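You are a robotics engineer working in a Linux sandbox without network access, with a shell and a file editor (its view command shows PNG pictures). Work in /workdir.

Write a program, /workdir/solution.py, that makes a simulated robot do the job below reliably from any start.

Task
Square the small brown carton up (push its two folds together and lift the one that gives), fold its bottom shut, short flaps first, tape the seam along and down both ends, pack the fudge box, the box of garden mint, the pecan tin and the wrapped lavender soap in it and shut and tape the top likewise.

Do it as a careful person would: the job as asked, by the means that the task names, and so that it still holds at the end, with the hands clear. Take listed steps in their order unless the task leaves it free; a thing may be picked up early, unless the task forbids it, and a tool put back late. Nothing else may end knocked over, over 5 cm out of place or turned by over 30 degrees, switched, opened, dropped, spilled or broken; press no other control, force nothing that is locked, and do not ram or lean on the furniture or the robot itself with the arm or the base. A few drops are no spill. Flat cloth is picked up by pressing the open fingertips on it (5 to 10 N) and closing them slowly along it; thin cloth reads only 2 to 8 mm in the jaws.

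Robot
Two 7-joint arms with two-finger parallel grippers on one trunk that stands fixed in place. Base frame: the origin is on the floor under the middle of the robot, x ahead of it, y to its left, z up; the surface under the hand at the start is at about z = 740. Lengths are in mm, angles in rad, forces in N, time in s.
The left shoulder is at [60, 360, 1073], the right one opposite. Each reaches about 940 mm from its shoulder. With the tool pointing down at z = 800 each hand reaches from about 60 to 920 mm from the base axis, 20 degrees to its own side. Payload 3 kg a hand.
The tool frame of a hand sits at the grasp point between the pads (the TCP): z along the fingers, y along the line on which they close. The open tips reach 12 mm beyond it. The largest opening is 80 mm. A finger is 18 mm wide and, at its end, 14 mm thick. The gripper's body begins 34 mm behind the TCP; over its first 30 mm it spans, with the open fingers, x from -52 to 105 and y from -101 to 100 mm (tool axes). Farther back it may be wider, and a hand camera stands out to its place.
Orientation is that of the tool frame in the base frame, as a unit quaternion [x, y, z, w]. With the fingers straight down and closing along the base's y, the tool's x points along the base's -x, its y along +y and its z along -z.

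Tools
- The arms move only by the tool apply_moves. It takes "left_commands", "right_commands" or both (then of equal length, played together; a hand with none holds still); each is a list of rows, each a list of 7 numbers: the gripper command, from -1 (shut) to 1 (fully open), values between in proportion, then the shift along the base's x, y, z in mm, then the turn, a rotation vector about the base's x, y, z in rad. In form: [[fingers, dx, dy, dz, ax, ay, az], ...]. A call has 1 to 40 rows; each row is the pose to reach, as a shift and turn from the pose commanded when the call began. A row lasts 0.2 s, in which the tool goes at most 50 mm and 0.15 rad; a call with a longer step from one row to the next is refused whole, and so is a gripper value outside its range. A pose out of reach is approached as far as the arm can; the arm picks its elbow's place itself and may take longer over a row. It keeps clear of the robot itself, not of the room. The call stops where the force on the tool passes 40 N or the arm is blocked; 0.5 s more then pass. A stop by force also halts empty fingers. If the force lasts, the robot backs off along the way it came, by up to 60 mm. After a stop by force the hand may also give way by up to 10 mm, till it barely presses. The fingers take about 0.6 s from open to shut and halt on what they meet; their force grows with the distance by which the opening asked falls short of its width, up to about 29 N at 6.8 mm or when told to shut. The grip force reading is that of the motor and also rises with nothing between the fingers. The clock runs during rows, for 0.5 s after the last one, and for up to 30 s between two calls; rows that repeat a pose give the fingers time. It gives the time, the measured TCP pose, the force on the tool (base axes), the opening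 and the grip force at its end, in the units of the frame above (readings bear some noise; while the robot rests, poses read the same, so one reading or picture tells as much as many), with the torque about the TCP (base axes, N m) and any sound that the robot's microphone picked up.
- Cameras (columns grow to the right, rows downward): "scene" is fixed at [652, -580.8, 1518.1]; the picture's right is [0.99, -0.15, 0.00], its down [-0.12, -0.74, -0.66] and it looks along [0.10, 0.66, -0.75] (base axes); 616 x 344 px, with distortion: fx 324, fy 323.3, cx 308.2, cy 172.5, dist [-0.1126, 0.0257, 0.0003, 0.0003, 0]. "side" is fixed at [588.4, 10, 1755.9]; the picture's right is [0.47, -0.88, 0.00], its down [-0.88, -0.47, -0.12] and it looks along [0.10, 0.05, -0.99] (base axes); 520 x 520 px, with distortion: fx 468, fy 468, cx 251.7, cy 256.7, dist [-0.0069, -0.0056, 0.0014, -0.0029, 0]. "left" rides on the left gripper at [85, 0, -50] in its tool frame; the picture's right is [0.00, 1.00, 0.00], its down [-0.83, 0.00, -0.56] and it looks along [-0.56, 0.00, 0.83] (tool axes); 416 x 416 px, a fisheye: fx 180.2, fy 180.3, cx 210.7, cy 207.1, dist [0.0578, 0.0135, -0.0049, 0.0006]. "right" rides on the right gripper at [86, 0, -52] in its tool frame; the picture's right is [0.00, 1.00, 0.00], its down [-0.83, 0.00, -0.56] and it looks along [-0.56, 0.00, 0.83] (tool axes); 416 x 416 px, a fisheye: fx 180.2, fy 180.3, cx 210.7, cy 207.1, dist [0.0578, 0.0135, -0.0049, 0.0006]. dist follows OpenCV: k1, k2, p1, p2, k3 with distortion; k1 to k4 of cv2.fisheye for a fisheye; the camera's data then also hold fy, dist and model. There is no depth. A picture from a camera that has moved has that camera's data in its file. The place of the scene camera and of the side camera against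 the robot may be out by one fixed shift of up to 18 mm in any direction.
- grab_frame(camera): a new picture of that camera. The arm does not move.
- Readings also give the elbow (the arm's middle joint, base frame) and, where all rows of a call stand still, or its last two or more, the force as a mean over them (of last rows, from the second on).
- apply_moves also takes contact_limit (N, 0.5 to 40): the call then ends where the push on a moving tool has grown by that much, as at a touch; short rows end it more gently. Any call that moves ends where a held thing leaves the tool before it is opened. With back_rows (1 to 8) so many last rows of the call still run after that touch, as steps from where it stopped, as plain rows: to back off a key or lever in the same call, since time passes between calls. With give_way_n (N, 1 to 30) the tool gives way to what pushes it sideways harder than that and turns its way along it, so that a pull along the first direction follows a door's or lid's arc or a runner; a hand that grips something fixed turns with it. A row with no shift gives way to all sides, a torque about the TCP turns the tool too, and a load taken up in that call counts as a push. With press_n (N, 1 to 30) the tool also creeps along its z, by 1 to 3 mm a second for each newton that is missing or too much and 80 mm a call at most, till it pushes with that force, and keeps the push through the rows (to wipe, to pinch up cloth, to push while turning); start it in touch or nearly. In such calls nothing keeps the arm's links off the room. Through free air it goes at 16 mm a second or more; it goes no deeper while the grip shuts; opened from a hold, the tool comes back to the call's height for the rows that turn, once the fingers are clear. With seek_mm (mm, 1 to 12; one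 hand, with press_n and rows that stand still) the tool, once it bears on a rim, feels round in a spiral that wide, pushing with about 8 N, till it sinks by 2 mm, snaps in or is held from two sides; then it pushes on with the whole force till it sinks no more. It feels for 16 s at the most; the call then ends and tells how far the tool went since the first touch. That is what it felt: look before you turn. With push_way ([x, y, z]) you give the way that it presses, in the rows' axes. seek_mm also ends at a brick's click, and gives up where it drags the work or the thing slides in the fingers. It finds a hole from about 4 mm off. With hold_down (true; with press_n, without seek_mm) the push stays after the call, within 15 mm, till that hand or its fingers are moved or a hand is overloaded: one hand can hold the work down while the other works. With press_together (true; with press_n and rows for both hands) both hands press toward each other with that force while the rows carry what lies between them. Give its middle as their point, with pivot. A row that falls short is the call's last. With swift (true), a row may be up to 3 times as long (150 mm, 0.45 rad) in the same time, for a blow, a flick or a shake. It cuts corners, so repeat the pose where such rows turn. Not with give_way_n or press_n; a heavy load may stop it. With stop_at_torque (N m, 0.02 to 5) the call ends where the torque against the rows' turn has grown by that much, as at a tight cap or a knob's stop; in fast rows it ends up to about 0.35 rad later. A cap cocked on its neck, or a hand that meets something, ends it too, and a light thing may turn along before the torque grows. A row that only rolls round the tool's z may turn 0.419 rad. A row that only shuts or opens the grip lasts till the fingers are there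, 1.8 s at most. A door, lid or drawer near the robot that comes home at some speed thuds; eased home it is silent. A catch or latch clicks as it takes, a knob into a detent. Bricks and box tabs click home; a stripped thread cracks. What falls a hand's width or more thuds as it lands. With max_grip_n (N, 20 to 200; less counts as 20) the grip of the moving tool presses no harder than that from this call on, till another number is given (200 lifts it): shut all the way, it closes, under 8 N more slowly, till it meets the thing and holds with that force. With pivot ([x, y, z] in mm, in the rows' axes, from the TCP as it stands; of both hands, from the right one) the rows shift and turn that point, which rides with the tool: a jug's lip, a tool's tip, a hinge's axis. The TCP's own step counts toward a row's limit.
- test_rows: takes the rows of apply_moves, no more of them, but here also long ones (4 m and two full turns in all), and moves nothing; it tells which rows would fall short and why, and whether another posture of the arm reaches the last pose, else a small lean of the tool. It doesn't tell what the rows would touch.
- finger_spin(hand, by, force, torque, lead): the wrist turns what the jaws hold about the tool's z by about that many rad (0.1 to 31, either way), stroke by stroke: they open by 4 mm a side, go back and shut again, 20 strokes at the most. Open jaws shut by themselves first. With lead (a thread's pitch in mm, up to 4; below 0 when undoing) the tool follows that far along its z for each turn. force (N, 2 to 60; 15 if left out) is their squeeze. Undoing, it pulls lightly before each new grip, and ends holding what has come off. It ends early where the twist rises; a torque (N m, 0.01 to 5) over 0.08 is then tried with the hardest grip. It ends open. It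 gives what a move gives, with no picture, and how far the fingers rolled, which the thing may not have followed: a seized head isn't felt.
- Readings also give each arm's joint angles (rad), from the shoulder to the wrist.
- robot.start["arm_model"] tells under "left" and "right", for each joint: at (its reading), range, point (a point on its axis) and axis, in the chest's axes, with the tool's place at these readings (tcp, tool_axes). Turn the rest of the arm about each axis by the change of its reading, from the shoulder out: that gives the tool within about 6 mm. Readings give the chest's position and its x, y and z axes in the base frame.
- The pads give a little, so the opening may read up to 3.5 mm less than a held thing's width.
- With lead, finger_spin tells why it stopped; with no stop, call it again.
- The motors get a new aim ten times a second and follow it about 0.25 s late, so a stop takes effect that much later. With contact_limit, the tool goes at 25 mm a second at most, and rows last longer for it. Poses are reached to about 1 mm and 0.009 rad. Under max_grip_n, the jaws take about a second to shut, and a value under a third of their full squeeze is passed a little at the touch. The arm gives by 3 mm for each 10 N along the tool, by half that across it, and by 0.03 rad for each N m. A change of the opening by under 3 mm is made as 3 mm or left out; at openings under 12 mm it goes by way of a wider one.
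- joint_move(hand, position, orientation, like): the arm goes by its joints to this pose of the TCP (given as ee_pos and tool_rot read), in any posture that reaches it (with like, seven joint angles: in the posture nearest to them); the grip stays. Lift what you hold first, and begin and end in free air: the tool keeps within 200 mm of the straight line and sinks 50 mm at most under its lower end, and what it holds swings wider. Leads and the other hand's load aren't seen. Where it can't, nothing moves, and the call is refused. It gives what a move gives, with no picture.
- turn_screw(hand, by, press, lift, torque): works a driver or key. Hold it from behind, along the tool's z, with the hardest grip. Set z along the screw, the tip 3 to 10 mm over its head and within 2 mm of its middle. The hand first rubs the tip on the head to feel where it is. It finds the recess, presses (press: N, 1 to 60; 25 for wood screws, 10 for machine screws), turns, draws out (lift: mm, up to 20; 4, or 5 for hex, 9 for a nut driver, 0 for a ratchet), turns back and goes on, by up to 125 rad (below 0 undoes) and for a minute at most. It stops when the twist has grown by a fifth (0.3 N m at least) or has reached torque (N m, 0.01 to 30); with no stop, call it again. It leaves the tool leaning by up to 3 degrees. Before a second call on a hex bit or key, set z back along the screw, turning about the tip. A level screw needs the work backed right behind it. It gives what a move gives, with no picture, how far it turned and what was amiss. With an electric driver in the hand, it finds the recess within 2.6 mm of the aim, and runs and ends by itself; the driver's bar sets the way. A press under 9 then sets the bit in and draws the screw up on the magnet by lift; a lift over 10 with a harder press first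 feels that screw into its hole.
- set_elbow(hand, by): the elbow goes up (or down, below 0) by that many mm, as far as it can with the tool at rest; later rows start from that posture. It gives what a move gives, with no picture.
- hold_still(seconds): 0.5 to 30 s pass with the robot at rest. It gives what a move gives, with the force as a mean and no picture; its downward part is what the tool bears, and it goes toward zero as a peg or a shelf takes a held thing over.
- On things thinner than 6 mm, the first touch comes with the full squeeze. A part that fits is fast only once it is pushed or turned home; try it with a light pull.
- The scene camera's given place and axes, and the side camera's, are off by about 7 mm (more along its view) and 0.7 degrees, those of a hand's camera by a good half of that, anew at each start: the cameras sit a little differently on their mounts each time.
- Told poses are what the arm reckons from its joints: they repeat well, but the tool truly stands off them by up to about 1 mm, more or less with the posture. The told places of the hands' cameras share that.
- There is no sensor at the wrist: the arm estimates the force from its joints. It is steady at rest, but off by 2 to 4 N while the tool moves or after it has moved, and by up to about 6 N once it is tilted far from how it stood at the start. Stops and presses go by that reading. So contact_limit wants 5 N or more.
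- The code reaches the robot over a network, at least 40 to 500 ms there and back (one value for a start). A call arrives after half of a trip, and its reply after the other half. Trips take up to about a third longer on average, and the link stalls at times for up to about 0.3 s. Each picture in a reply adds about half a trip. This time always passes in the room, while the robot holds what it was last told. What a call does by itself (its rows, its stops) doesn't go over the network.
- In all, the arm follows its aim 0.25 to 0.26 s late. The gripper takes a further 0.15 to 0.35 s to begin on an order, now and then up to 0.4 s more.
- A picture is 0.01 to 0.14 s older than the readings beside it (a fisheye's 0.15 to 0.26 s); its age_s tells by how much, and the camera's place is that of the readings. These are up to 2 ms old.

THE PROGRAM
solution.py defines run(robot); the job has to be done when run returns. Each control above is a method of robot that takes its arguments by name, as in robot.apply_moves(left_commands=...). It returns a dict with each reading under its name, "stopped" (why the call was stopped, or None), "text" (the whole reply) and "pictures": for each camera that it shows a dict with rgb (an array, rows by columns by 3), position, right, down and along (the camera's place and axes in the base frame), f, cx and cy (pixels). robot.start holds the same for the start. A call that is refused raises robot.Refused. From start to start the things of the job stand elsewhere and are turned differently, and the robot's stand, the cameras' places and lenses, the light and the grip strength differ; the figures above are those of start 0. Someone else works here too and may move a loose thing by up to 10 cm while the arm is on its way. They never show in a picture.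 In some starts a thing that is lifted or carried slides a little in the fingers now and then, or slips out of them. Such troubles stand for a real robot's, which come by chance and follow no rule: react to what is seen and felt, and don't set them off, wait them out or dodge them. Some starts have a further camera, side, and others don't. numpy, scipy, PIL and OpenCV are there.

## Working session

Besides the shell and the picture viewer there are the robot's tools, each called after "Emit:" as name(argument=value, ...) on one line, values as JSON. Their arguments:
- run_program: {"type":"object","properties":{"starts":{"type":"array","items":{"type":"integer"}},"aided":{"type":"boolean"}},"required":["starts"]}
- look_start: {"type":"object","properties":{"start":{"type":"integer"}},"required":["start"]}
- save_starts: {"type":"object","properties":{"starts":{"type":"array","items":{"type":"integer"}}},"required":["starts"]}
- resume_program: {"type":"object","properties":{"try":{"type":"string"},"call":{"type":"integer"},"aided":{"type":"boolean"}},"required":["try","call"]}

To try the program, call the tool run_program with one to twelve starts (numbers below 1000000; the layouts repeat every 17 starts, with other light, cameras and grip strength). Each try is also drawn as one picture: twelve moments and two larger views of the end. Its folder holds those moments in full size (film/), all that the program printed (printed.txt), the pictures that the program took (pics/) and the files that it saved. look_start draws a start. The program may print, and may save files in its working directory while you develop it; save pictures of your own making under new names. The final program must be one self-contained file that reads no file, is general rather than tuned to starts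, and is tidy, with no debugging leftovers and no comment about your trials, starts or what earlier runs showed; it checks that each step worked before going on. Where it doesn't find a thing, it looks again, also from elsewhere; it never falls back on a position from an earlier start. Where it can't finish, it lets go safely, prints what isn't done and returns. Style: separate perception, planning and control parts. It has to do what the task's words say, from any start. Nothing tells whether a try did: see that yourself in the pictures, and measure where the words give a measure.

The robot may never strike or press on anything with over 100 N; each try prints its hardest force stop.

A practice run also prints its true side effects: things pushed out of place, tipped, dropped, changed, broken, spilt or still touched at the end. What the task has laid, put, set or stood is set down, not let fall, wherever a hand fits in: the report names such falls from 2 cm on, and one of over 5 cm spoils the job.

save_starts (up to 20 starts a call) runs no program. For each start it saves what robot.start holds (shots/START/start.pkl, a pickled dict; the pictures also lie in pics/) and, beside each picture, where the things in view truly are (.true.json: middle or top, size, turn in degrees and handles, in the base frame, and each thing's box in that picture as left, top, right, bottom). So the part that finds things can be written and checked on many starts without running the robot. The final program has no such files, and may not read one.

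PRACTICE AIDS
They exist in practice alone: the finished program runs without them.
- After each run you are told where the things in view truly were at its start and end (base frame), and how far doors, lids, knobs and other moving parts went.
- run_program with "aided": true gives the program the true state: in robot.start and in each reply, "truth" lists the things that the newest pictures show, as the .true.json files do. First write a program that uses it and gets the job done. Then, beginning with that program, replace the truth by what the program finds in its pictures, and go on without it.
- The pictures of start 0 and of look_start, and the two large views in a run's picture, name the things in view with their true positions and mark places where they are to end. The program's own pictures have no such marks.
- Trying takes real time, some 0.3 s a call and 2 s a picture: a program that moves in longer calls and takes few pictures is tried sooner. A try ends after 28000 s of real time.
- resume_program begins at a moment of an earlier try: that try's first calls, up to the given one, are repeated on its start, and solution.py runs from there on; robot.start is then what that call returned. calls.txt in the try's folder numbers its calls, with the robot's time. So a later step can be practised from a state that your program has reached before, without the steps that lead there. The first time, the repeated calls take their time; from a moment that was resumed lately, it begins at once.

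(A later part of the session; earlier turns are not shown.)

Emit:
run_program(starts=[52,54,56,63,64,60,51,62], aided=true)

```text
start 52: the program ran to its end; ended at 365 s after 187 calls; force stops 0; side effects: none; picture: runs/098_start52/film.png
truly, at the start (base frame, mm): small brown carton middle [771.0, -168.0, 742.0], turned -99.0 degrees; fudge box middle [731.0, 179.0, 760.0], turned -87.0 degrees; small brown carton inside top [727.0, -161.0, 818.0], turned -99.0 degrees; box of garden mint middle [831.0, 184.0, 764.0], turned -87.0 degrees; pecan tin middle [736.0, 82.0, 763.0], turned -87.0 degrees; wrapped lavender soap middle [831.0, 87.0, 757.0], turned -87.0 degrees; lid middle [750.0, 510.0, 1010.0], turned 90.0 degrees; water bottle middle [750.0, 510.0, 906.0], turned 90.0 degrees; fish oil capsule middle [470.0, 513.0, 810.0], turned 2.0 degrees; wooden gift tray middle [783.0, 137.0, 745.0], turned -87.0 degrees; pill dish middle [470.0, 530.0, 810.0], turned 0.0 degrees; fish oil capsule middle [470.0, 533.0, 810.0], turned 2.0 degrees; small brown carton back bottom flap middle [660.0, -302.0, 751.0], turned to 0.0 degrees (shut 90.0, open 0.0); fish oil capsule middle [470.0, 553.0, 810.0], turned 2.0 degrees; small brown carton front bottom flap middle [683.0, -154.0, 742.0], turned to 0.0 degrees (shut 90.0, open 0.0); small brown carton left bottom flap middle [692.0, -125.0, 748.0], turned to 0.0 degrees (shut 90.0, open 0.0)
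truly, at the end (base frame, mm): small brown carton middle [651.0, -241.0, 866.0], turned -20.0 degrees; fudge box middle [731.0, 179.0, 760.0], turned -87.0 degrees; small brown carton inside top [677.0, -169.0, 911.0], turned -20.0 degrees; box of garden mint middle [831.0, 184.0, 764.0], turned -87.0 degrees; pecan tin middle [736.0, 82.0, 763.0], turned -87.0 degrees; wrapped lavender soap middle [831.0, 87.0, 757.0], turned -87.0 degrees; small brown carton front bottom flap middle [661.0, -213.0, 940.0], turned to 53.3 degrees (shut 90.0, open 0.0); blue tape gun middle [674.0, -489.0, 769.0], turned -171.0 degrees; small brown carton right bottom flap middle [745.0, -192.0, 913.0], turned to 90.4 degrees (shut 90.0, open 0.0); lid middle [750.0, 510.0, 1010.0], turned 90.0 degrees; small brown carton left bottom flap middle [615.0, -148.0, 913.0], turned to 90.9 degrees (shut 90.0, open 0.0); small brown carton front top flap middle [651.0, -241.0, 778.0], turned to 1.1 degrees (shut 90.0, open 0.0); small brown carton back bottom flap middle [699.0, -128.0, 940.0], turned to 53.3 degrees (shut 90.0, open 0.0); small brown carton left wall middle [580.0, -134.0, 866.0], turned to 87.4 degrees (shut 90.0, open 0.0); water bottle middle [750.0, 510.0, 906.0], turned 90.0 degrees; small brown carton back wall middle [709.0, -99.0, 866.0], turned to 92.6 degrees (shut 90.0, open 0.0)
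truly, parts that move: small brown carton back bottom flap turns from 90 (shut) to 0 (open) degrees: 0 at the start, -2.7 to 90.3 on the way, 53.3 at the end; small brown carton front bottom flap turns from 90 (shut) to 0 (open) degrees: 0 at the start, -2.4 to 90.3 on the way, 53.3 at the end; small brown carton left bottom flap turns from 90 (shut) to 0 (open) degrees: 0 at the start, 0 to 150.1 on the way, 90.9 at the end; small brown carton back wall turns from 90 (shut) to 0 (open) degrees: 178 at the start, 45 to 178 on the way, 92.6 at the end; small brown carton left wall turns from 90 (shut) to 0 (open) degrees: 2 at the start, 2 to 135 on the way, 87.4 at the end; small brown carton back top flap turns from 90 (shut) to 0 (open) degrees: 0 at the start, 0 to 3.4 on the way, 0.7 at the end; small brown carton left top flap turns from 90 (shut) to 0 (open) degrees: 0 at the start, 0 to 0 on the way, 0 at the end; small brown carton front top flap turns from 90 (shut) to 0 (open) degrees: 0 at the start, -0.2 to 1.5 on the way, 1.1 at the end

start 54: the program ran to its end; ended at 559 s after 254 calls; force stops 0; side effects: none; picture: runs/098_start54/film.png
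truly, at the start (base frame, mm): small brown carton middle [635.0, -11.0, 742.0], turned -65.0 degrees; fudge box middle [609.0, 297.0, 760.0], turned -78.0 degrees; small brown carton inside top [595.0, -30.0, 818.0], turned -65.0 degrees; box of garden mint middle [706.0, 318.0, 764.0], turned -78.0 degrees; pecan tin middle [629.0, 202.0, 763.0], turned -78.0 degrees; wrapped lavender soap middle [722.0, 222.0, 757.0], turned -78.0 degrees; small brown carton back bottom flap middle [619.0, -184.0, 751.0], turned to 0.0 degrees (shut 90.0, open 0.0); small brown carton back wall middle [699.0, -146.0, 751.0], turned to 178.0 degrees (shut 90.0, open 0.0); small brown carton back top flap middle [780.0, -108.0, 751.0], turned to 0.0 degrees (shut 90.0, open 0.0); blue tape gun middle [706.0, -380.0, 769.0], turned 8.0 degrees; small brown carton front bottom flap middle [555.0, -49.0, 742.0], turned to 0.0 degrees (shut 90.0, open 0.0); small brown carton left bottom flap middle [545.0, -20.0, 748.0], turned to 0.0 degrees (shut 90.0, open 0.0); lid middle [700.0, 610.0, 1010.0], turned 90.0 degrees; small brown carton left wall middle [622.0, 16.0, 748.0], turned to 2.0 degrees (shut 90.0, open 0.0); fish oil capsule middle [420.0, 613.0, 810.0], turned 2.0 degrees; small brown carton front top flap middle [715.0, 27.0, 742.0], turned to 0.0 degrees (shut 90.0, open 0.0)
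truly, at the end (base frame, mm): small brown carton middle [600.0, -183.0, 866.0], turned -20.0 degrees; fudge box middle [609.0, 297.0, 760.0], turned -78.0 degrees; small brown carton inside top [626.0, -111.0, 911.0], turned -20.0 degrees; box of garden mint middle [706.0, 318.0, 764.0], turned -78.0 degrees; pecan tin middle [629.0, 202.0, 763.0], turned -78.0 degrees; wrapped lavender soap middle [722.0, 222.0, 757.0], turned -78.0 degrees; small brown carton front bottom flap middle [610.0, -154.0, 940.0], turned to 53.2 degrees (shut 90.0, open 0.0); small brown carton left bottom flap middle [564.0, -90.0, 913.0], turned to 90.9 degrees (shut 90.0, open 0.0); small brown carton back bottom flap middle [648.0, -69.0, 940.0], turned to 53.3 degrees (shut 90.0, open 0.0); small brown carton right bottom flap middle [694.0, -134.0, 913.0], turned to 90.4 degrees (shut 90.0, open 0.0); small brown carton left wall middle [529.0, -75.0, 866.0], turned to 87.4 degrees (shut 90.0, open 0.0); small brown carton back wall middle [659.0, -41.0, 866.0], turned to 92.6 degrees (shut 90.0, open 0.0); small brown carton front top flap middle [600.0, -182.0, 778.0], turned to 1.8 degrees (shut 90.0, open 0.0); lid middle [700.0, 610.0, 1010.0], turned 90.0 degrees
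truly, parts that move: small brown carton back bottom flap turns from 90 (shut) to 0 (open) degrees: 0 at the start, -6.3 to 90.3 on the way, 53.3 at the end; small brown carton back wall turns from 90 (shut) to 0 (open) degrees: 178 at the start, 45 to 178 on the way, 92.6 at the end; small brown carton back top flap turns from 90 (shut) to 0 (open) degrees: 0 at the start, -0.3 to 1.3 on the way, 0.2 at the end; small brown carton front bottom flap turns from 90 (shut) to 0 (open) degrees: 0 at the start, -6.2 to 90.2 on the way, 53.2 at the end; small brown carton left bottom flap turns from 90 (shut) to 0 (open) degrees: 0 at the start, 0 to 150.1 on the way, 90.9 at the end; small brown carton left wall turns from 90 (shut) to 0 (open) degrees: 2 at the start, 2 to 135 on the way, 87.4 at the end; small brown carton front top flap turns from 90 (shut) to 0 (open) degrees: 0 at the start, 0 to 1.8 on the way, 1.8 at the end; small brown carton left top flap turns from 90 (shut) to 0 (open) degrees: 0 at the start, 0 to 0 on the way, 0 at the end

start 56: the program ran to its end; ended at 375 s after 183 calls; force stops 1, the hardest at 46 N; side effects: cp gun on the floor; picture: runs/098_start56/film.png
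truly, at the start (base frame, mm): small brown carton middle [612.0, -3.0, 742.0], turned -59.0 degrees; fudge box middle [712.0, 317.0, 760.0], turned 138.0 degrees; small brown carton inside top [573.0, -26.0, 818.0], turned -59.0 degrees; box of garden mint middle [644.0, 243.0, 764.0], turned 138.0 degrees; pecan tin middle [640.0, 382.0, 763.0], turned 138.0 degrees; wrapped lavender soap middle [576.0, 312.0, 757.0], turned 138.0 degrees; small brown carton front bottom flap middle [535.0, -48.0, 742.0], turned to 0.0 degrees (shut 90.0, open 0.0); small brown carton back bottom flap middle [612.0, -177.0, 751.0], turned to 0.0 degrees (shut 90.0, open 0.0); small brown carton left bottom flap middle [523.0, -20.0, 748.0], turned to 0.0 degrees (shut 90.0, open 0.0); small brown carton right bottom flap middle [631.0, -201.0, 744.0], turned to -0.0 degrees (shut 90.0, open 0.0); lid middle [650.0, 660.0, 1010.0], turned 90.0 degrees; small brown carton back wall middle [688.0, -131.0, 751.0], turned to 178.0 degrees (shut 90.0, open 0.0); small brown carton left wall middle [596.0, 23.0, 748.0], turned to 2.0 degrees (shut 90.0, open 0.0); small brown carton right wall middle [704.0, -158.0, 744.0], turned to 2.0 degrees (shut 90.0, open 0.0); wooden gift tray middle [645.0, 310.0, 745.0], turned 138.0 degrees; water bottle middle [650.0, 660.0, 906.0], turned 90.0 degrees
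truly, at the end (base frame, mm): small brown carton middle [589.0, -152.0, 866.0], turned -21.0 degrees; fudge box middle [712.0, 317.0, 760.0], turned 138.0 degrees; small brown carton inside top [617.0, -81.0, 911.0], turned -21.0 degrees; box of garden mint middle [644.0, 243.0, 764.0], turned 138.0 degrees; pecan tin middle [640.0, 382.0, 763.0], turned 138.0 degrees; wrapped lavender soap middle [576.0, 312.0, 757.0], turned 138.0 degrees; small brown carton front bottom flap middle [600.0, -123.0, 940.0], turned to 53.3 degrees (shut 90.0, open 0.0); small brown carton left bottom flap middle [555.0, -58.0, 913.0], turned to 90.3 degrees (shut 90.0, open 0.0); small brown carton back bottom flap middle [640.0, -40.0, 940.0], turned to 53.3 degrees (shut 90.0, open 0.0); small brown carton right bottom flap middle [684.0, -105.0, 911.0], turned to 93.4 degrees (shut 90.0, open 0.0); small brown carton left wall middle [520.0, -42.0, 866.0], turned to 87.4 degrees (shut 90.0, open 0.0); small brown carton back wall middle [651.0, -11.0, 866.0], turned to 92.6 degrees (shut 90.0, open 0.0); small brown carton right wall middle [719.0, -121.0, 866.0], turned to 87.4 degrees (shut 90.0, open 0.0); wooden gift tray middle [645.0, 310.0, 745.0], turned 138.0 degrees; small brown carton front top flap middle [589.0, -152.0, 778.0], turned to 0.7 degrees (shut 90.0, open 0.0)
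truly, parts that move: small brown carton front bottom flap turns from 90 (shut) to 0 (open) degrees: 0 at the start, -7.6 to 90.3 on the way, 53.3 at the end; small brown carton back bottom flap turns from 90 (shut) to 0 (open) degrees: 0 at the start, -8.7 to 90.4 on the way, 53.3 at the end; small brown carton left bottom flap turns from 90 (shut) to 0 (open) degrees: 0 at the start, 0 to 149.1 on the way, 90.3 at the end; small brown carton right bottom flap turns from 90 (shut) to 0 (open) degrees: -0 at the start, -0 to 154.8 on the way, 93.4 at the end; small brown carton back wall turns from 90 (shut) to 0 (open) degrees: 178 at the start, 45 to 178 on the way, 92.6 at the end; small brown carton left wall turns from 90 (shut) to 0 (open) degrees: 2 at the start, 2 to 135 on the way, 87.4 at the end; small brown carton right wall turns from 90 (shut) to 0 (open) degrees: 2 at the start, 2 to 135 on the way, 87.4 at the end; small brown carton left top flap turns from 90 (shut) to 0 (open) degrees: 0 at the start, 0 to 0 on the way, 0 at the end

start 63: the program ran to its end; ended at 410 s after 192 calls; force stops 2, the hardest at 40 N; side effects: none; picture: runs/098_start63/film.png
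truly, at the start (base frame, mm): small brown carton middle [733.0, -117.0, 742.0], turned -74.0 degrees; fudge box middle [725.0, 216.0, 760.0], turned -117.0 degrees; small brown carton inside top [690.0, -130.0, 818.0], turned -74.0 degrees; box of garden mint middle [814.0, 170.0, 764.0], turned -117.0 degrees; pecan tin middle [681.0, 130.0, 763.0], turned -117.0 degrees; wrapped lavender soap middle [765.0, 86.0, 757.0], turned -117.0 degrees; small brown carton front bottom flap middle [647.0, -142.0, 742.0], turned to 0.0 degrees (shut 90.0, open 0.0); small brown carton left bottom flap middle [643.0, -112.0, 748.0], turned to 0.0 degrees (shut 90.0, open 0.0); small brown carton back bottom flap middle [688.0, -286.0, 751.0], turned to 0.0 degrees (shut 90.0, open 0.0); lid middle [800.0, 510.0, 1010.0], turned 90.0 degrees; small brown carton left wall middle [725.0, -88.0, 748.0], turned to 2.0 degrees (shut 90.0, open 0.0); small brown carton back wall middle [774.0, -262.0, 751.0], turned to 178.0 degrees (shut 90.0, open 0.0); wooden gift tray middle [749.0, 153.0, 745.0], turned -117.0 degrees; fish oil capsule middle [520.0, 513.0, 810.0], turned 2.0 degrees; water bottle middle [800.0, 510.0, 906.0], turned 90.0 degrees; small brown carton left top flap middle [806.0, -65.0, 748.0], turned to 0.0 degrees (shut 90.0, open 0.0)
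truly, at the end (base frame, mm): small brown carton middle [657.0, -232.0, 866.0], turned -20.0 degrees; fudge box middle [725.0, 216.0, 760.0], turned -117.0 degrees; small brown carton inside top [684.0, -160.0, 911.0], turned -20.0 degrees; box of garden mint middle [814.0, 170.0, 764.0], turned -117.0 degrees; pecan tin middle [681.0, 130.0, 763.0], turned -117.0 degrees; wrapped lavender soap middle [765.0, 86.0, 757.0], turned -117.0 degrees; blue tape gun middle [724.0, -500.0, 767.0], turned -162.0 degrees; small brown carton front bottom flap middle [668.0, -203.0, 940.0], turned to 52.9 degrees (shut 90.0, open 0.0); small brown carton right bottom flap middle [752.0, -183.0, 913.0], turned to 90.6 degrees (shut 90.0, open 0.0); small brown carton right wall middle [787.0, -197.0, 866.0], turned to 87.4 degrees (shut 90.0, open 0.0); small brown carton left bottom flap middle [622.0, -139.0, 913.0], turned to 90.2 degrees (shut 90.0, open 0.0); small brown carton front top flap middle [658.0, -231.0, 778.0], turned to 0.9 degrees (shut 90.0, open 0.0); small brown carton back bottom flap middle [705.0, -119.0, 940.0], turned to 53.0 degrees (shut 90.0, open 0.0); lid middle [800.0, 510.0, 1010.0], turned 90.0 degrees; small brown carton right top flap middle [787.0, -197.0, 782.0], turned to -0.0 degrees (shut 90.0, open 0.0); small brown carton left wall middle [586.0, -124.0, 866.0], turned to 87.4 degrees (shut 90.0, open 0.0)
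truly, parts that move: small brown carton front bottom flap turns from 90 (shut) to 0 (open) degrees: 0 at the start, -1.6 to 89.7 on the way, 52.9 at the end; small brown carton left bottom flap turns from 90 (shut) to 0 (open) degrees: 0 at the start, 0 to 149.1 on the way, 90.2 at the end; small brown carton back bottom flap turns from 90 (shut) to 0 (open) degrees: 0 at the start, -1.5 to 89.9 on the way, 53 at the end; small brown carton left wall turns from 90 (shut) to 0 (open) degrees: 2 at the start, 2 to 135 on the way, 87.4 at the end; small brown carton back wall turns from 90 (shut) to 0 (open) degrees: 178 at the start, 45 to 178 on the way, 92.6 at the end; small brown carton left top flap turns from 90 (shut) to 0 (open) degrees: 0 at the start, 0 to 0 on the way, 0 at the end; small brown carton front top flap turns from 90 (shut) to 0 (open) degrees: 0 at the start, 0 to 1.5 on the way, 0.9 at the end; small brown carton back top flap turns from 90 (shut) to 0 (open) degrees: 0 at the start, 0 to 1.2 on the way, 0.9 at the end

start 64: the program ran to its end; ended at 661 s after 321 calls; force stops 0; side effects: none; picture: runs/098_start64/film.png
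truly, at the start (base frame, mm): small brown carton middle [739.0, -126.0, 742.0], turned -118.0 degrees; fudge box middle [572.0, 120.0, 760.0], turned -10.0 degrees; small brown carton inside top [700.0, -105.0, 818.0], turned -118.0 degrees; box of garden mint middle [590.0, 218.0, 764.0], turned -10.0 degrees; pecan tin middle [667.0, 102.0, 763.0], turned -10.0 degrees; wrapped lavender soap middle [684.0, 196.0, 757.0], turned -10.0 degrees; small brown carton back wall middle [670.0, -259.0, 751.0], turned to 178.0 degrees (shut 90.0, open 0.0); small brown carton back bottom flap middle [591.0, -217.0, 751.0], turned to 0.0 degrees (shut 90.0, open 0.0); small brown carton back top flap middle [748.0, -300.0, 751.0], turned to 0.0 degrees (shut 90.0, open 0.0); wooden gift tray middle [625.0, 161.0, 745.0], turned -10.0 degrees; small brown carton front bottom flap middle [660.0, -85.0, 742.0], turned to 0.0 degrees (shut 90.0, open 0.0); lid middle [700.0, 510.0, 1010.0], turned 90.0 degrees; small brown carton left wall middle [753.0, -99.0, 748.0], turned to 2.0 degrees (shut 90.0, open 0.0); small brown carton left bottom flap middle [678.0, -60.0, 748.0], turned to 0.0 degrees (shut 90.0, open 0.0); blue tape gun middle [732.0, -529.0, 769.0], turned 4.0 degrees; small brown carton front top flap middle [818.0, -167.0, 742.0], turned to 0.0 degrees (shut 90.0, open 0.0)
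truly, at the end (base frame, mm): small brown carton middle [599.0, -221.0, 866.0], turned -21.0 degrees; fudge box middle [572.0, 120.0, 760.0], turned -10.0 degrees; small brown carton inside top [626.0, -149.0, 911.0], turned -21.0 degrees; box of garden mint middle [590.0, 218.0, 764.0], turned -10.0 degrees; pecan tin middle [667.0, 102.0, 763.0], turned -10.0 degrees; wrapped lavender soap middle [684.0, 196.0, 757.0], turned -10.0 degrees; small brown carton front bottom flap middle [609.0, -192.0, 940.0], turned to 53.3 degrees (shut 90.0, open 0.0); small brown carton left bottom flap middle [564.0, -127.0, 913.0], turned to 90.7 degrees (shut 90.0, open 0.0); small brown carton back bottom flap middle [648.0, -108.0, 940.0], turned to 53.3 degrees (shut 90.0, open 0.0); lid middle [700.0, 510.0, 1010.0], turned 90.0 degrees; small brown carton right bottom flap middle [694.0, -173.0, 912.0], turned to 91.2 degrees (shut 90.0, open 0.0); small brown carton left wall middle [529.0, -112.0, 866.0], turned to 87.4 degrees (shut 90.0, open 0.0); small brown carton right wall middle [729.0, -188.0, 866.0], turned to 87.4 degrees (shut 90.0, open 0.0); small brown carton back wall middle [659.0, -79.0, 866.0], turned to 92.6 degrees (shut 90.0, open 0.0); water bottle middle [700.0, 510.0, 906.0], turned 90.0 degrees; small brown carton front top flap middle [599.0, -220.0, 778.0], turned to 1.0 degrees (shut 90.0, open 0.0)
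truly, parts that move: small brown carton back wall turns from 90 (shut) to 0 (open) degrees: 178 at the start, 45 to 178 on the way, 92.6 at the end; small brown carton back bottom flap turns from 90 (shut) to 0 (open) degrees: 0 at the start, -5.6 to 90.3 on the way, 53.3 at the end; small brown carton back top flap turns from 90 (shut) to 0 (open) degrees: 0 at the start, -0.9 to 1.4 on the way, 0.4 at the end; small brown carton front bottom flap turns from 90 (shut) to 0 (open) degrees: 0 at the start, -5.6 to 90.3 on the way, 53.3 at the end; small brown carton left wall turns from 90 (shut) to 0 (open) degrees: 2 at the start, 2 to 135 on the way, 87.4 at the end; small brown carton left bottom flap turns from 90 (shut) to 0 (open) degrees: 0 at the start, 0 to 149.9 on the way, 90.7 at the end; small brown carton front top flap turns from 90 (shut) to 0 (open) degrees: 0 at the start, 0 to 1.5 on the way, 1 at the end; small brown carton left top flap turns from 90 (shut) to 0 (open) degrees: 0 at the start, 0 to 0 on the way, 0 at the end

start 60: the program ran to its end; ended at 700 s after 343 calls; force stops 1, the hardest at 40 N; side effects: none; picture: runs/098_start60/film.png
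truly, at the start (base frame, mm): fudge box middle [717.0, 283.0, 760.0], turned 157.0 degrees; small brown carton inside top [643.0, -39.0, 818.0], turned -103.0 degrees; box of garden mint middle [678.0, 191.0, 764.0], turned 157.0 degrees; pecan tin middle [628.0, 321.0, 763.0], turned 157.0 degrees; wrapped lavender soap middle [591.0, 234.0, 757.0], turned 157.0 degrees; small brown carton back wall middle [652.0, -195.0, 751.0], turned to 178.0 degrees (shut 90.0, open 0.0); small brown carton back bottom flap middle [566.0, -174.0, 751.0], turned to 0.0 degrees (shut 90.0, open 0.0); small brown carton back top flap middle [739.0, -215.0, 751.0], turned to 0.0 degrees (shut 90.0, open 0.0); small brown carton front bottom flap middle [600.0, -28.0, 742.0], turned to 0.0 degrees (shut 90.0, open 0.0); small brown carton left wall middle [693.0, -19.0, 748.0], turned to 2.0 degrees (shut 90.0, open 0.0); small brown carton front top flap middle [773.0, -69.0, 742.0], turned to 0.0 degrees (shut 90.0, open 0.0); small brown carton left bottom flap middle [611.0, 0.0, 748.0], turned to 0.0 degrees (shut 90.0, open 0.0); small brown carton left top flap middle [776.0, -39.0, 748.0], turned to 0.0 degrees (shut 90.0, open 0.0); blue tape gun middle [720.0, -474.0, 769.0], turned 27.0 degrees; wooden gift tray middle [656.0, 255.0, 745.0], turned 157.0 degrees; lid middle [700.0, 610.0, 1010.0], turned 90.0 degrees
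truly, at the end (base frame, mm): fudge box middle [717.0, 283.0, 760.0], turned 157.0 degrees; small brown carton inside top [427.0, -107.0, 78.0], turned -99.0 degrees; box of garden mint middle [678.0, 191.0, 764.0], turned 157.0 degrees; pecan tin middle [628.0, 321.0, 763.0], turned 157.0 degrees; wrapped lavender soap middle [591.0, 234.0, 757.0], turned 157.0 degrees
truly, parts that move: small brown carton back wall turns from 90 (shut) to 0 (open) degrees: 178 at the start, 45 to 178 on the way, 91.3 at the end; small brown carton back bottom flap turns from 90 (shut) to 0 (open) degrees: 0 at the start, -5.1 to 90.4 on the way, 49.7 at the end; small brown carton back top flap turns from 90 (shut) to 0 (open) degrees: 0 at the start, -0.1 to 1.5 on the way, 0.3 at the end; small brown carton front bottom flap turns from 90 (shut) to 0 (open) degrees: 0 at the start, -5.2 to 90.3 on the way, 72.7 at the end; small brown carton left wall turns from 90 (shut) to 0 (open) degrees: 2 at the start, 2 to 135 on the way, 87.4 at the end; small brown carton front top flap turns from 90 (shut) to 0 (open) degrees: 0 at the start, -0.4 to 2.9 on the way, 2.9 at the end; small brown carton left bottom flap turns from 90 (shut) to 0 (open) degrees: 0 at the start, 0 to 149.8 on the way, 90.6 at the end; small brown carton left top flap turns from 90 (shut) to 0 (open) degrees: 0 at the start, 0 to 0 on the way, 0 at the end

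start 51: the program ran to its end; ended at 804 s after 357 calls; force stops 0; side effects: none; picture: runs/098_start51/film.png
truly, at the start (base frame, mm): small brown carton middle [736.0, -52.0, 742.0], turned -93.0 degrees; fudge box middle [739.0, 313.0, 760.0], turned 180.0 degrees; small brown carton inside top [691.0, -50.0, 818.0], turned -93.0 degrees; box of garden mint middle [738.0, 213.0, 764.0], turned 180.0 degrees; pecan tin middle [642.0, 313.0, 763.0], turned 180.0 degrees; wrapped lavender soap middle [641.0, 218.0, 757.0], turned 180.0 degrees; small brown carton back bottom flap middle [640.0, -197.0, 751.0], turned to 0.0 degrees (shut 90.0, open 0.0); wooden gift tray middle [693.0, 263.0, 745.0], turned 180.0 degrees; small brown carton front bottom flap middle [647.0, -48.0, 742.0], turned to 0.0 degrees (shut 90.0, open 0.0); small brown carton left bottom flap middle [652.0, -18.0, 748.0], turned to 0.0 degrees (shut 90.0, open 0.0); small brown carton back wall middle [729.0, -202.0, 751.0], turned to 178.0 degrees (shut 90.0, open 0.0); lid middle [750.0, 610.0, 1010.0], turned 90.0 degrees; small brown carton left wall middle [737.0, -22.0, 748.0], turned to 2.0 degrees (shut 90.0, open 0.0); water bottle middle [750.0, 610.0, 906.0], turned 90.0 degrees; fish oil capsule middle [470.0, 613.0, 810.0], turned 2.0 degrees; small brown carton back top flap middle [818.0, -206.0, 751.0], turned to 0.0 degrees (shut 90.0, open 0.0)
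truly, at the end (base frame, mm): small brown carton middle [652.0, -183.0, 866.0], turned -20.0 degrees; fudge box middle [739.0, 313.0, 760.0], turned 180.0 degrees; small brown carton inside top [679.0, -111.0, 911.0], turned -20.0 degrees; box of garden mint middle [738.0, 213.0, 764.0], turned 180.0 degrees; pecan tin middle [642.0, 313.0, 763.0], turned 180.0 degrees; wrapped lavender soap middle [641.0, 218.0, 757.0], turned 180.0 degrees; small brown carton front bottom flap middle [662.0, -154.0, 940.0], turned to 53.2 degrees (shut 90.0, open 0.0); small brown carton right bottom flap middle [747.0, -134.0, 913.0], turned to 90.3 degrees (shut 90.0, open 0.0); small brown carton back bottom flap middle [701.0, -70.0, 940.0], turned to 53.3 degrees (shut 90.0, open 0.0); small brown carton left bottom flap middle [617.0, -90.0, 913.0], turned to 90.9 degrees (shut 90.0, open 0.0); small brown carton right wall middle [782.0, -149.0, 866.0], turned to 87.4 degrees (shut 90.0, open 0.0); small brown carton left wall middle [581.0, -75.0, 866.0], turned to 87.4 degrees (shut 90.0, open 0.0); small brown carton back wall middle [711.0, -41.0, 866.0], turned to 92.6 degrees (shut 90.0, open 0.0); lid middle [750.0, 610.0, 1010.0], turned 90.0 degrees; small brown carton front top flap middle [652.0, -182.0, 778.0], turned to 1.0 degrees (shut 90.0, open 0.0); wooden gift tray middle [693.0, 263.0, 745.0], turned 180.0 degrees
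truly, parts that move: small brown carton back bottom flap turns from 90 (shut) to 0 (open) degrees: 0 at the start, -2.1 to 90.3 on the way, 53.3 at the end; small brown carton front bottom flap turns from 90 (shut) to 0 (open) degrees: 0 at the start, -1.5 to 90.2 on the way, 53.2 at the end; small brown carton left bottom flap turns from 90 (shut) to 0 (open) degrees: 0 at the start, 0 to 150.3 on the way, 90.9 at the end; small brown carton back wall turns from 90 (shut) to 0 (open) degrees: 178 at the start, 45 to 178 on the way, 92.6 at the end; small brown carton left wall turns from 90 (shut) to 0 (open) degrees: 2 at the start, 2 to 135 on the way, 87.4 at the end; small brown carton back top flap turns from 90 (shut) to 0 (open) degrees: 0 at the start, 0 to 1.5 on the way, 0.3 at the end; small brown carton left top flap turns from 90 (shut) to 0 (open) degrees: 0 at the start, 0 to 0 on the way, 0 at the end; small brown carton front top flap turns from 90 (shut) to 0 (open) degrees: 0 at the start, 0 to 1.6 on the way, 1 at the end

start 62: the program ran to its end; ended at 624 s after 290 calls; force stops 1, the hardest at 40 N; side effects: none; picture: runs/098_start62/film.png
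truly, at the start (base frame, mm): small brown carton middle [706.0, -170.0, 742.0], turned -70.0 degrees; fudge box middle [727.0, 101.0, 760.0], turned 79.0 degrees; small brown carton inside top [664.0, -185.0, 818.0], turned -70.0 degrees; box of garden mint middle [629.0, 119.0, 764.0], turned 79.0 degrees; pecan tin middle [745.0, 196.0, 763.0], turned 79.0 degrees; wrapped lavender soap middle [652.0, 214.0, 757.0], turned 79.0 degrees; wooden gift tray middle [686.0, 154.0, 745.0], turned 79.0 degrees; small brown carton left bottom flap middle [616.0, -170.0, 748.0], turned to 0.0 degrees (shut 90.0, open 0.0); small brown carton front bottom flap middle [622.0, -200.0, 742.0], turned to 0.0 degrees (shut 90.0, open 0.0); small brown carton back bottom flap middle [673.0, -341.0, 751.0], turned to 0.0 degrees (shut 90.0, open 0.0); small brown carton left wall middle [696.0, -142.0, 748.0], turned to 2.0 degrees (shut 90.0, open 0.0); small brown carton right bottom flap middle [686.0, -368.0, 744.0], turned to -0.0 degrees (shut 90.0, open 0.0); small brown carton back wall middle [756.0, -311.0, 751.0], turned to 178.0 degrees (shut 90.0, open 0.0); water bottle middle [700.0, 510.0, 906.0], turned 90.0 degrees; small brown carton left top flap middle [776.0, -113.0, 748.0], turned to 0.0 degrees (shut 90.0, open 0.0); fish oil capsule middle [420.0, 513.0, 810.0], turned 2.0 degrees
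truly, at the end (base frame, mm): small brown carton middle [591.0, -213.0, 866.0], turned -23.0 degrees; fudge box middle [727.0, 101.0, 760.0], turned 79.0 degrees; small brown carton inside top [620.0, -142.0, 911.0], turned -23.0 degrees; box of garden mint middle [629.0, 119.0, 764.0], turned 79.0 degrees; pecan tin middle [745.0, 196.0, 763.0], turned 79.0 degrees; wrapped lavender soap middle [652.0, 214.0, 757.0], turned 79.0 degrees; small brown carton front bottom flap middle [602.0, -185.0, 940.0], turned to 53.2 degrees (shut 90.0, open 0.0); small brown carton right bottom flap middle [687.0, -168.0, 913.0], turned to 90.7 degrees (shut 90.0, open 0.0); lid middle [700.0, 510.0, 1010.0], turned 90.0 degrees; small brown carton back bottom flap middle [644.0, -102.0, 940.0], turned to 53.3 degrees (shut 90.0, open 0.0); small brown carton right wall middle [722.0, -184.0, 866.0], turned to 87.4 degrees (shut 90.0, open 0.0); small brown carton left bottom flap middle [559.0, -119.0, 912.0], turned to 91.7 degrees (shut 90.0, open 0.0); water bottle middle [700.0, 510.0, 906.0], turned 90.0 degrees; small brown carton back wall middle [655.0, -74.0, 866.0], turned to 92.6 degrees (shut 90.0, open 0.0); small brown carton right top flap middle [722.0, -185.0, 782.0], turned to -1.0 degrees (shut 90.0, open 0.0); small brown carton left wall middle [524.0, -102.0, 866.0], turned to 87.4 degrees (shut 90.0, open 0.0)
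truly, parts that move: small brown carton left bottom flap turns from 90 (shut) to 0 (open) degrees: 0 at the start, 0 to 151 on the way, 91.7 at the end; small brown carton front bottom flap turns from 90 (shut) to 0 (open) degrees: 0 at the start, -3 to 90.2 on the way, 53.2 at the end; small brown carton back bottom flap turns from 90 (shut) to 0 (open) degrees: 0 at the start, -2.6 to 90.3 on the way, 53.3 at the end; small brown carton left wall turns from 90 (shut) to 0 (open) degrees: 2 at the start, 2 to 135 on the way, 87.4 at the end; small brown carton right bottom flap turns from 90 (shut) to 0 (open) degrees: -0 at the start, -0.1 to 149.9 on the way, 90.7 at the end; small brown carton back wall turns from 90 (shut) to 0 (open) degrees: 178 at the start, 45 to 178 on the way, 92.6 at the end; small brown carton left top flap turns from 90 (shut) to 0 (open) degrees: 0 at the start, 0 to 0 on the way, 0 at the end; small brown carton front top flap turns from 90 (shut) to 0 (open) degrees: 0 at the start, 0 to 1.9 on the way, 1 at the end
```

```bash
cd /workdir; for d in runs/098_*; do echo "== $d"; grep -E 'DROP|shift|RECOV|anew|FAIL|Error|== end' $d/printed.txt | cut -c1-150; done
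```

```text
== runs/098_start51
DROP 0 in 4 8 #97 at [ 798.6 -381.   996.3] w 22.0
  RECOVERED; carton moved [-0.1 -0.  -0. ]
DROP 1 in 7 8 #130 at [ 835.4 -327.8 1022. ] w 0.0
   shift on its back [ 768.5 -299.8 -191.7] beyond 77
   shift plate up [ 717.2 -360.3  153.4] beyond 133
   shift plate up [ 663.4 -355.1  152.7] beyond 146
   shift on its plate [ 737.3 -426.3   -3.1] beyond 181
  RECOVERED; carton moved [ 0.1 -0.2 -0.1]
DROP 2 in 8 8 #220 at [ 848.1 -310.3 1030.6] w 0.0
   shift on its plate [ 755.2 -259.9 -180.4] beyond 60
   shift on its plate [ 695.8 -440.4 -178.4] beyond 251
  RECOVERED; carton moved [0.6 0.4 0.5]
DROP 3 ready 2 3 #281 at [ 880.  -227.1 1030.6] w 22.6
   shift on its plate [ 805.5 -452.7   -9.9] beyond 188
  RECOVERED; carton moved [ 0.2 -0.4 -0.2]
DROP 4 ready 3 3 #328 at [ 894.8 -187.5 1030.6] w 0.0
FAILED the tape gun is not to be seen from close by
== runs/098_start52
DROP 0 ready 1 3 #97 at [ 861.9 -327.5 1030.6] w 0.0
   shift plate up [ 788.5 -438.1 -169.1] beyond 151
   shift plate up [ 674.4 -496.  -170.2] beyond 244
   shift plate up [ 673.2 -495.5 -170.8] beyond 244
   shift plate up [ 674.7 -487.3 -171.8] beyond 235
   shift plate up [ 663.7 -488.6 -170.8] beyond 241
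   shift plate up [ 672.6 -487.7 -171.1] beyond 236
   shift plate up [ 662.5 -490.6 -170.5] beyond 243
FAILED the tape gun does not get back to its place
== runs/098_start54
DROP 0 in 8 8 #97 at [ 795.9 -308.7 1030.6] w 0.0
   shift on its back [ 718.6 -303.   159.7] beyond 75
   shift plate up [ 655.9 -356.4  156.4] beyond 135
   shift on its plate [ 709.1 -417.6    8.5] beyond 159
  RECOVERED; carton moved [-0.1 -0.4  0.1]
DROP 1 in 6 8 #174 at [ 766.  -331.7 1013.5] w 0.0
   shift on its back [ 721.6 -314.6  158.8] beyond 84
   shift plate up [ 665.2 -370.5  151.7] beyond 142
    #212 shift_gun:1938 F[-1 -1  0][1 1 0] w79.8,0.0 stopped in row 4 (right hand): the held thing left the tool; the commanded pose is now the
Starting the step anew: stopped in row 4 (right hand): the held thing left the tool; the commanded pose is now the measured one.
   shift on its back [ 560.2 -431.6    0. ] beyond 237
FAILED the tape gun is not to be seen
== runs/098_start56
Starting the step anew: stopped in row 23 (right hand): the force on the tool passed its limit at 46 N (the readings are from after the stop); the com
DROP 0 in 5 8 #105 at [ 740.5 -316.3 1004.9] w 17.2
   shift on its back [ 648.2 -378.2    5.9] beyond 174
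   shift on its back [ 659.1 -472.7    0.3] beyond 261
   shift on its back [ 662.5 -568.9   -6.7] beyond 354
FAILED the tape gun is not to be seen
== runs/098_start60
DROP 0 ready 1 3 #98 at [ 812.5 -265.7 1030.6] w 0.0
   shift on its back [ 837.1 -275.1  170.8] beyond 109
   shift on its plate [ 841.9 -218.6  130.2] beyond 95
   shift on its plate [ 668.4 -395.1  130.4] beyond 169
  RECOVERED; carton moved [-44.8  15.6  -7.9]
DROP 1 ready 1 3 #190 at [ 804.3 -273.5 1030.6] w 22.6
Starting the step anew: stopped in row 8 (right hand): the held thing left the tool; the commanded pose is now the measured one.
   shift on its plate [ 836.8 -356.3  118.3] beyond 147
   shift on its plate [ 672.3 -388.8  118.8] beyond 149
  RECOVERED; carton moved [-1.8  0.9 -0. ]
DROP real stopped in row 8 (right hand): the held thing left the tool; the commanded pose is now the measured one
   shift on its plate [ 725.9 -498.2   15.1] beyond 218
DROP 3 in 8 8 #291 at [ 787.9 -313.  1030.6] w 0.0
   shift on its plate [ 943.3 -289.8  123.6] beyond 220
   shift on its plate [ 671.8 -391.1  126.9] beyond 157
FAILED the carton is not to be seen
== runs/098_start62
DROP 0 ready 1 3 #104 at [ 811.6 -300.6 1031.9] w 0.0
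   shift on its back [ 822.9 -403.6   89.5] beyond 155
Starting the step anew: a hand could not reach its place.
   shift on its plate [ 884.6 -382.4   98.3] beyond 193
   shift on its plate [ 703.3 -402.8  108.4] beyond 120
  RECOVERED; carton moved [-4.7  0.1 -1.5]
DROP 1 ready 3 3 #182 at [ 834.4 -224.7 1030.6] w 0.0
   shift plate up [ 803.6 -314.2 -103.2] beyond 123
   shift plate up [ 671.2 -567.4 -105. ] beyond 340
   shift on its plate [ 718.5 -447.5   31.1] beyond 138
  RECOVERED; carton moved [-0.6 -0.6 -0.3]
DROP 2 ready 3 3 #257 at [ 833.4 -226.2 1030.6] w 0.0
FAILED the tape gun is not to be seen from close by
== runs/098_start63
DROP 0 in 7 8 #99 at [ 840.7 -379.  1022. ] w 0.0
   shift plate up [ 772.3 -458.6 -159.1] beyond 192
Starting the step anew: stopped in row 3 (right hand): the force on the tool passed its limit at 40 N (the readings are from after the stop); the comm
   shift plate up [ 787.4 -460.  -160.3] beyond 188
   shift plate up [ 713.7 -505.  -160.4] beyond 255
   shift plate up [ 708.7 -508.7 -159.6] beyond 261
   shift plate up [ 717.  -507.8 -159.6] beyond 257
   shift plate up [ 718.6 -507.5 -159.8] beyond 256
Starting the step anew: stopped in row 1 (right hand): the force on the tool passed its limit at 40 N (the readings are from after the stop); the comm
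   shift plate up [ 723.4 -504.  -162. ] beyond 250
FAILED the tape gun does not get back to its place
== runs/098_start64
DROP 0 in 5 8 #96 at [ 759.7 -421.1 1004.9] w 0.0
   shift on its plate [ 677.8 -385.4  165.4] beyond 144
  RECOVERED; carton moved [-0.2 -0.4 -0.2]
DROP 1 ready 3 3 #143 at [ 841.4 -225.6 1030.6] w 0.0
   shift plate up [ 861.1 -284.9 -102.1] beyond 157
   shift plate up [ 669.5 -576.7 -101.5] beyond 351
   shift on its plate [ 703.9 -456.2    3.9] beyond 163
  RECOVERED; carton moved [0.2 0.6 0.1]
DROP 2 in 8 8 #217 at [ 796.1 -346.4 1030.6] w 0.0
   shift on its back [ 751.1 -340.  -157. ] beyond 89
   shift plate up [ 741.6 -375.2 -166.5] beyond 113
   shift plate up [ 626.9 -466.5 -161.6] beyond 241
   shift on its plate [ 705.6 -459.2    3. ] beyond 167
  RECOVERED; carton moved [-0.3 -0.4  0.2]
DROP 3 ready 3 3 #302 at [ 841.7 -224.4 1030.6] w 0.0
FAILED the tape gun is not to be seen
```

```bash
cd /workdir; for d in runs/0[6-9]*; do if grep -qE 'held thing left|tape gun in hand.*SLID|has slid' $d/printed.txt && ! grep -q DROP $d/printed.txt; then echo "== $d"; grep -E 'held thing left the tool|tape gun in hand.*SLID|has slid|== (4|12) ' $d/printed.txt | grep -v anew | cut -c1-130 | head -8; fi; done
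```

```text
== runs/073_start16
== 4 taping the bottom #103 t288
    #113 take_gun:1557 F[-2  2  9][1 0 1] w79.5,0.0 stopped in row 16 (right hand): the held thing left the tool; the commanded po
== runs/078_start0
== 4 taping the bottom #72 t174
    #92 tape gun in hand [-32.4  19.7  -2.3] w23.0 SLID
    #96 tape gun in hand [-32.8  16.8  -2.3] w22.1 SLID
== 12 taping the top #283 t616
    #304 tape gun in hand [-31.1  20.   -2.1] w23.0 SLID
    #307 tape gun in hand [-32.5  17.4  -1.5] w22.1 SLID
== runs/078_start15
== 4 taping the bottom #75 t190
    #93 tape gun in hand [-30.   19.   -3.5] w22.7 SLID
    #99 tape gun in hand [-30.7  16.4  -3.6] w22.1 SLID
== 12 taping the top #282 t643
    #299 tape gun in hand [-32.2  17.4  -3.4] w22.0 SLID
    #318 tape gun in hand [-30.7  16.5  -1.2] w22.0 SLID
== runs/078_start6
== 4 taping the bottom #71 t175
    #89 tape gun in hand [-29.2  19.8  -2.1] w23.0 SLID
    #95 tape gun in hand [-31.2  16.6  -1.3] w22.0 SLID
== 12 taping the top #277 t620
    #301 tape gun in hand [-30.8  16.4  -1.3] w22.0 SLID
== runs/078_start7
== 4 taping the bottom #72 t204
    #108 put_gun_back:1628 F[-2  0 -1][0 0 1] w39.4,0.0 stopped in row 26 (right hand): the held thing left the tool; the commande
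== 12 taping the top #312 t831
== runs/079_start1
== 4 taping the bottom #72 t182
    #88 tape gun in hand [-34.9  16.8  -3.9] w22.0 SLID
    #90 tape gun in hand [-34.2  20.   -3.6] w22.6 SLID
    #96 tape gun in hand [-34.9  16.4  -3.1] w22.0 SLID
== runs/079_start10
== 4 taping the bottom #74 t200
    #93 tape gun in hand [-30.7  19.5  -3. ] w22.9 SLID
    #98 tape gun in hand [-31.3  16.9  -2.3] w22.1 SLID
== 12 taping the top #281 t685
    #313 put_gun_back:1675 F[ 1  0 -1][0 0 3] w39.8,0.0 stopped in row 12 (right hand): the held thing left the tool; the commande
== runs/079_start11
== 4 taping the bottom #72 t203
    #90 tape gun in hand [-30.1  19.7  -1.7] w23.1 SLID
    #96 tape gun in hand [-32.6  16.3  -2.1] w22.4 SLID
== 12 taping the top #347 t833
    #365 tape gun in hand [-31.5  20.3  -2.2] w23.5 SLID
    #371 tape gun in hand [-32.8  16.6  -1.2] w22.4 SLID
== runs/079_start13
== 4 taping the bottom #73 t196
    #93 tape gun in hand [-29.2  19.8  -1.6] w22.9 SLID
    #97 tape gun in hand [-30.6  16.8  -1.9] w22.0 SLID
== 12 taping the top #279 t690
== runs/079_start16
== 4 taping the bottom #80 t219
    #98 tape gun in hand [-32.5  19.6  -2.7] w22.8 SLID
    #104 tape gun in hand [-34.4  16.8  -2.1] w22.1 SLID
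== 12 taping the top #372 t921
    #389 lay_tape:1607 F[-1  2  8][0 0 2] w79.5,0.0 stopped in row 10 (right hand): the held thing left the tool; the commanded po
== runs/079_start2
== 4 taping the bottom #76 t197
    #95 tape gun in hand [-31.   19.6  -2.5] w23.1 SLID
    #100 tape gun in hand [-33.1  17.3  -2. ] w22.1 SLID
== 12 taping the top #282 t662
    #300 tape gun in hand [-31.8  18.8  -1.9] w22.8 SLID
== runs/079_start8
== 4 taping the bottom #72 t180
    #91 tape gun in hand [-28.6  19.4  -1.6] w23.1 SLID
    #96 tape gun in hand [-30.8  17.6  -1.4] w22.1 SLID
== runs/082_start1
== 4 taping the bottom #74 t193
    #90 tape gun in hand [-33.9  17.2  -3.4] w22.0 SLID
== 12 taping the top #363 t809
    #381 tape gun in hand [-33.2  19.   -3.6] w22.6 SLID
    #388 tape gun in hand [-34.1  16.7  -3. ] w22.0 SLID
== runs/082_start10
== 4 taping the bottom #75 t195
    #95 tape gun in hand [-30.6  19.7  -2.8] w22.9 SLID
    #99 tape gun in hand [-31.8  16.9  -3. ] w22.1 SLID
    #243 put_in:1822 F[ 0  3 -1][1 2 1] w42.6,79.8 stopped in row 4 (left hand): the held thing left the tool; the commanded pose 
== 12 taping the top #316 t737
    #338 tape gun in hand [-29.7  19.7  -2.6] w22.9 SLID
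    #340 tape gun in hand [-30.6  16.6  -2.5] w22.1 SLID
== runs/082_start12
== 4 taping the bottom #78 t201
    #102 tape gun in hand [-34.1  16.5  -2.9] w22.1 SLID
== 12 taping the top #291 t685
    #314 tape gun in hand [-33.2  19.4  -2.7] w23.4 SLID
    #315 tape gun in hand [-32.7  16.6  -2. ] w22.1 SLID
== runs/082_start14
== 4 taping the bottom #67 t164
    #83 take_gun:1710 F[1 0 8][ 1 -2 -1] w79.6,0.0 stopped in row 14 (right hand): the held thing left the tool; the commanded pos
    #199 tape gun in hand [-30.4  16.9  16.3] w21.8 SLID
    #203 tape gun in hand [-30.2  19.4  16.3] w22.6 SLID
    #207 tape gun in hand [-31.   16.6  15.2] w21.8 SLID
    #211 tape gun in hand [-34.3  17.1  16.6] w21.8 SLID
    #213 tape gun in hand [-31.9  17.9  20.4] w21.8 SLID
== runs/082_start16
== 4 taping the bottom #82 t222
    #103 tape gun in hand [-33.1  20.3  -2.3] w23.1 SLID
    #106 tape gun in hand [-34.3  17.5  -2.4] w22.1 SLID
== runs/091_start47
== 4 taping the bottom #76 t213
    #97 tape gun in hand [-32.3  19.8  -2.4] w23.0 SLID
    #101 tape gun in hand [-33.9  16.7  -2.3] w22.0 SLID
== 12 taping the top #291 t753
    #311 tape gun in hand [-32.   19.7  -2.6] w23.0 SLID
    #317 tape gun in hand [-33.4  17.2  -3. ] w22.0 SLID
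== runs/091_start48
== 4 taping the bottom #68 t185
    #87 tape gun in hand [-33.   19.6  -1.6] w23.1 SLID
    #93 tape gun in hand [-36.1  17.5  -1.8] w22.1 SLID
== 12 taping the top #282 t708
    #302 tape gun in hand [-33.7  20.8  -0.7] w23.1 SLID
    #307 tape gun in hand [-36.2  17.4  -0.7] w22.1 SLID
    #314 tape_seam:1791 F[ 0  2 -1][1 0 0] w39.9,0.0 stopped in row 18 (right hand): the held thing left the tool; the commanded p
== runs/091_start50
== 4 taping the bottom #84 t216
    #105 tape gun in hand [-35.2  20.2  -2.5] w23.0 SLID
    #109 tape gun in hand [-36.8  17.1  -1.5] w22.1 SLID
== 12 taping the top #300 t729
    #320 tape gun in hand [-35.6  19.7  -1.2] w23.0 SLID
    #325 tape gun in hand [-36.9  17.   -1.1] w22.1 SLID
== runs/092_start44
== 12 taping the top #0 t675
    #309 lay_tape:1807 F[-3 -1  7][-2 -3  7] w80.0,0.0 stopped in row 10 (right hand): the held thing left the tool; the commanded
== runs/094_start51
== 4 taping the bottom #77 t204
    #249 pick_up:2011 F[2 0 0][-2  0  1] w44.9,80.0 stopped in row 2 (left hand): the held thing left the tool; the commanded pose
    #250 withdraw:1567 F[2 0 0][-1  0  1] w25.2,80.0 stopped in row 1 (left hand): the held thing left the tool; the commanded pos
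== 12 taping the top #321 t759
== runs/094_start52
== 4 taping the bottom #75 t181
    #102 tape gun in hand [-33.6  19.3  -3.6] w22.4 SLID
    #106 tape gun in hand [-33.6  16.7  -3.7] w22.0 SLID
== 12 taping the top #297 t632
    #321 tape gun in hand [-35.4  18.6  -3.1] w22.4 SLID
== runs/094_start53
== 4 taping the bottom #76 t179
    #100 jm tape_seam right [-0.2, 0.5, -0.1, 1.6, 1.7, 1.5, 1.4] -> [-0.3  0.4 -0.2  1.7  1.6  1.7  0.8] stopped (right hand): th
    #168 tape gun in hand [-32.9  19.9  -3.4] w22.6 SLID
    #176 tape gun in hand [-33.9  16.1  -2.7] w22.2 SLID
    #296 put_in:2017 F[-1  0  3][-2  1  1] w33.9,79.6 stopped in row 3 (left hand): the held thing left the tool; the commanded po
== 12 taping the top #391 t786
    #415 tape gun in hand [-33.3  19.7  -2.4] w22.6 SLID
    #421 tape gun in hand [-34.   16.9  -2.2] w21.8 SLID
== runs/094_start57
== 4 taping the bottom #76 t193
== 12 taping the top #299 t671
    #325 tape gun in hand [-34.3  19.8  -1.5] w23.0 SLID
    #329 tape gun in hand [-35.5  16.9  -1.1] w22.1 SLID
== runs/095_start57
== 12 taping the top #0 t672
    #396 tape gun in hand [-33.3  19.8  -1.8] w23.0 SLID
    #401 tape gun in hand [-34.1  17.   -1.6] w22.1 SLID
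== runs/096_start59
== 4 taping the bottom #76 t183
    #99 tape gun in hand [-28.   16.4  -2.2] w22.0 SLID
    #103 tape gun in hand [-28.5  18.6  -0.8] w22.5 SLID
== 12 taping the top #299 t648
== runs/096_start61
== 4 taping the bottom #76 t197
    #100 tape gun in hand [-35.6  19.9  -1.9] w23.1 SLID
    #106 tape gun in hand [-37.6  17.   -1.7] w22.1 SLID
== 12 taping the top #298 t703
    #322 tape gun in hand [-35.7  19.8  -2.5] w23.1 SLID
    #328 tape gun in hand [-37.6  17.3  -2.4] w22.0 SLID
== runs/096_start62
== 4 taping the bottom #76 t186
    #94 tape_seam:1802 F[-2  1  8][-2  0 -2] w80.0,0.0 stopped in row 17 (right hand): the held thing left the tool; the commanded
== 12 taping the top #348 t766
    #373 tape gun in hand [-32.1  19.7  -2.1] w22.8 SLID
    #378 tape gun in hand [-33.9  17.3  -2.2] w22.1 SLID
== runs/096_start64
== 4 taping the bottom #76 t187
    #97 tape_seam:1805 F[0 4 9][-2  1  3] w79.9,0.0 stopped in row 8 (right hand): the held thing left the tool; the commanded pos
== runs/096_start65
== 4 taping the bottom #68 t166
== 12 taping the top #290 t629
    #315 tape gun in hand [-31.7  19.5  -2.4] w22.8 SLID
    #322 tape gun in hand [-33.1  17.   -1.9] w22.0 SLID
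== runs/096_start66
== 4 taping the bottom #77 t193
== 12 taping the top #300 t670
    #326 tape gun in hand [-33.   19.7  -2.6] w22.9 SLID
    #331 tape gun in hand [-33.8  16.6  -2.2] w22.0 SLID
== runs/096_start67
== 4 taping the bottom #84 t206
== 12 taping the top #306 t687
    #330 tape gun in hand [-37.4  19.1  -3.4] w22.5 SLID
    #337 tape gun in hand [-36.3  16.9  -2.5] w22.0 SLID
```

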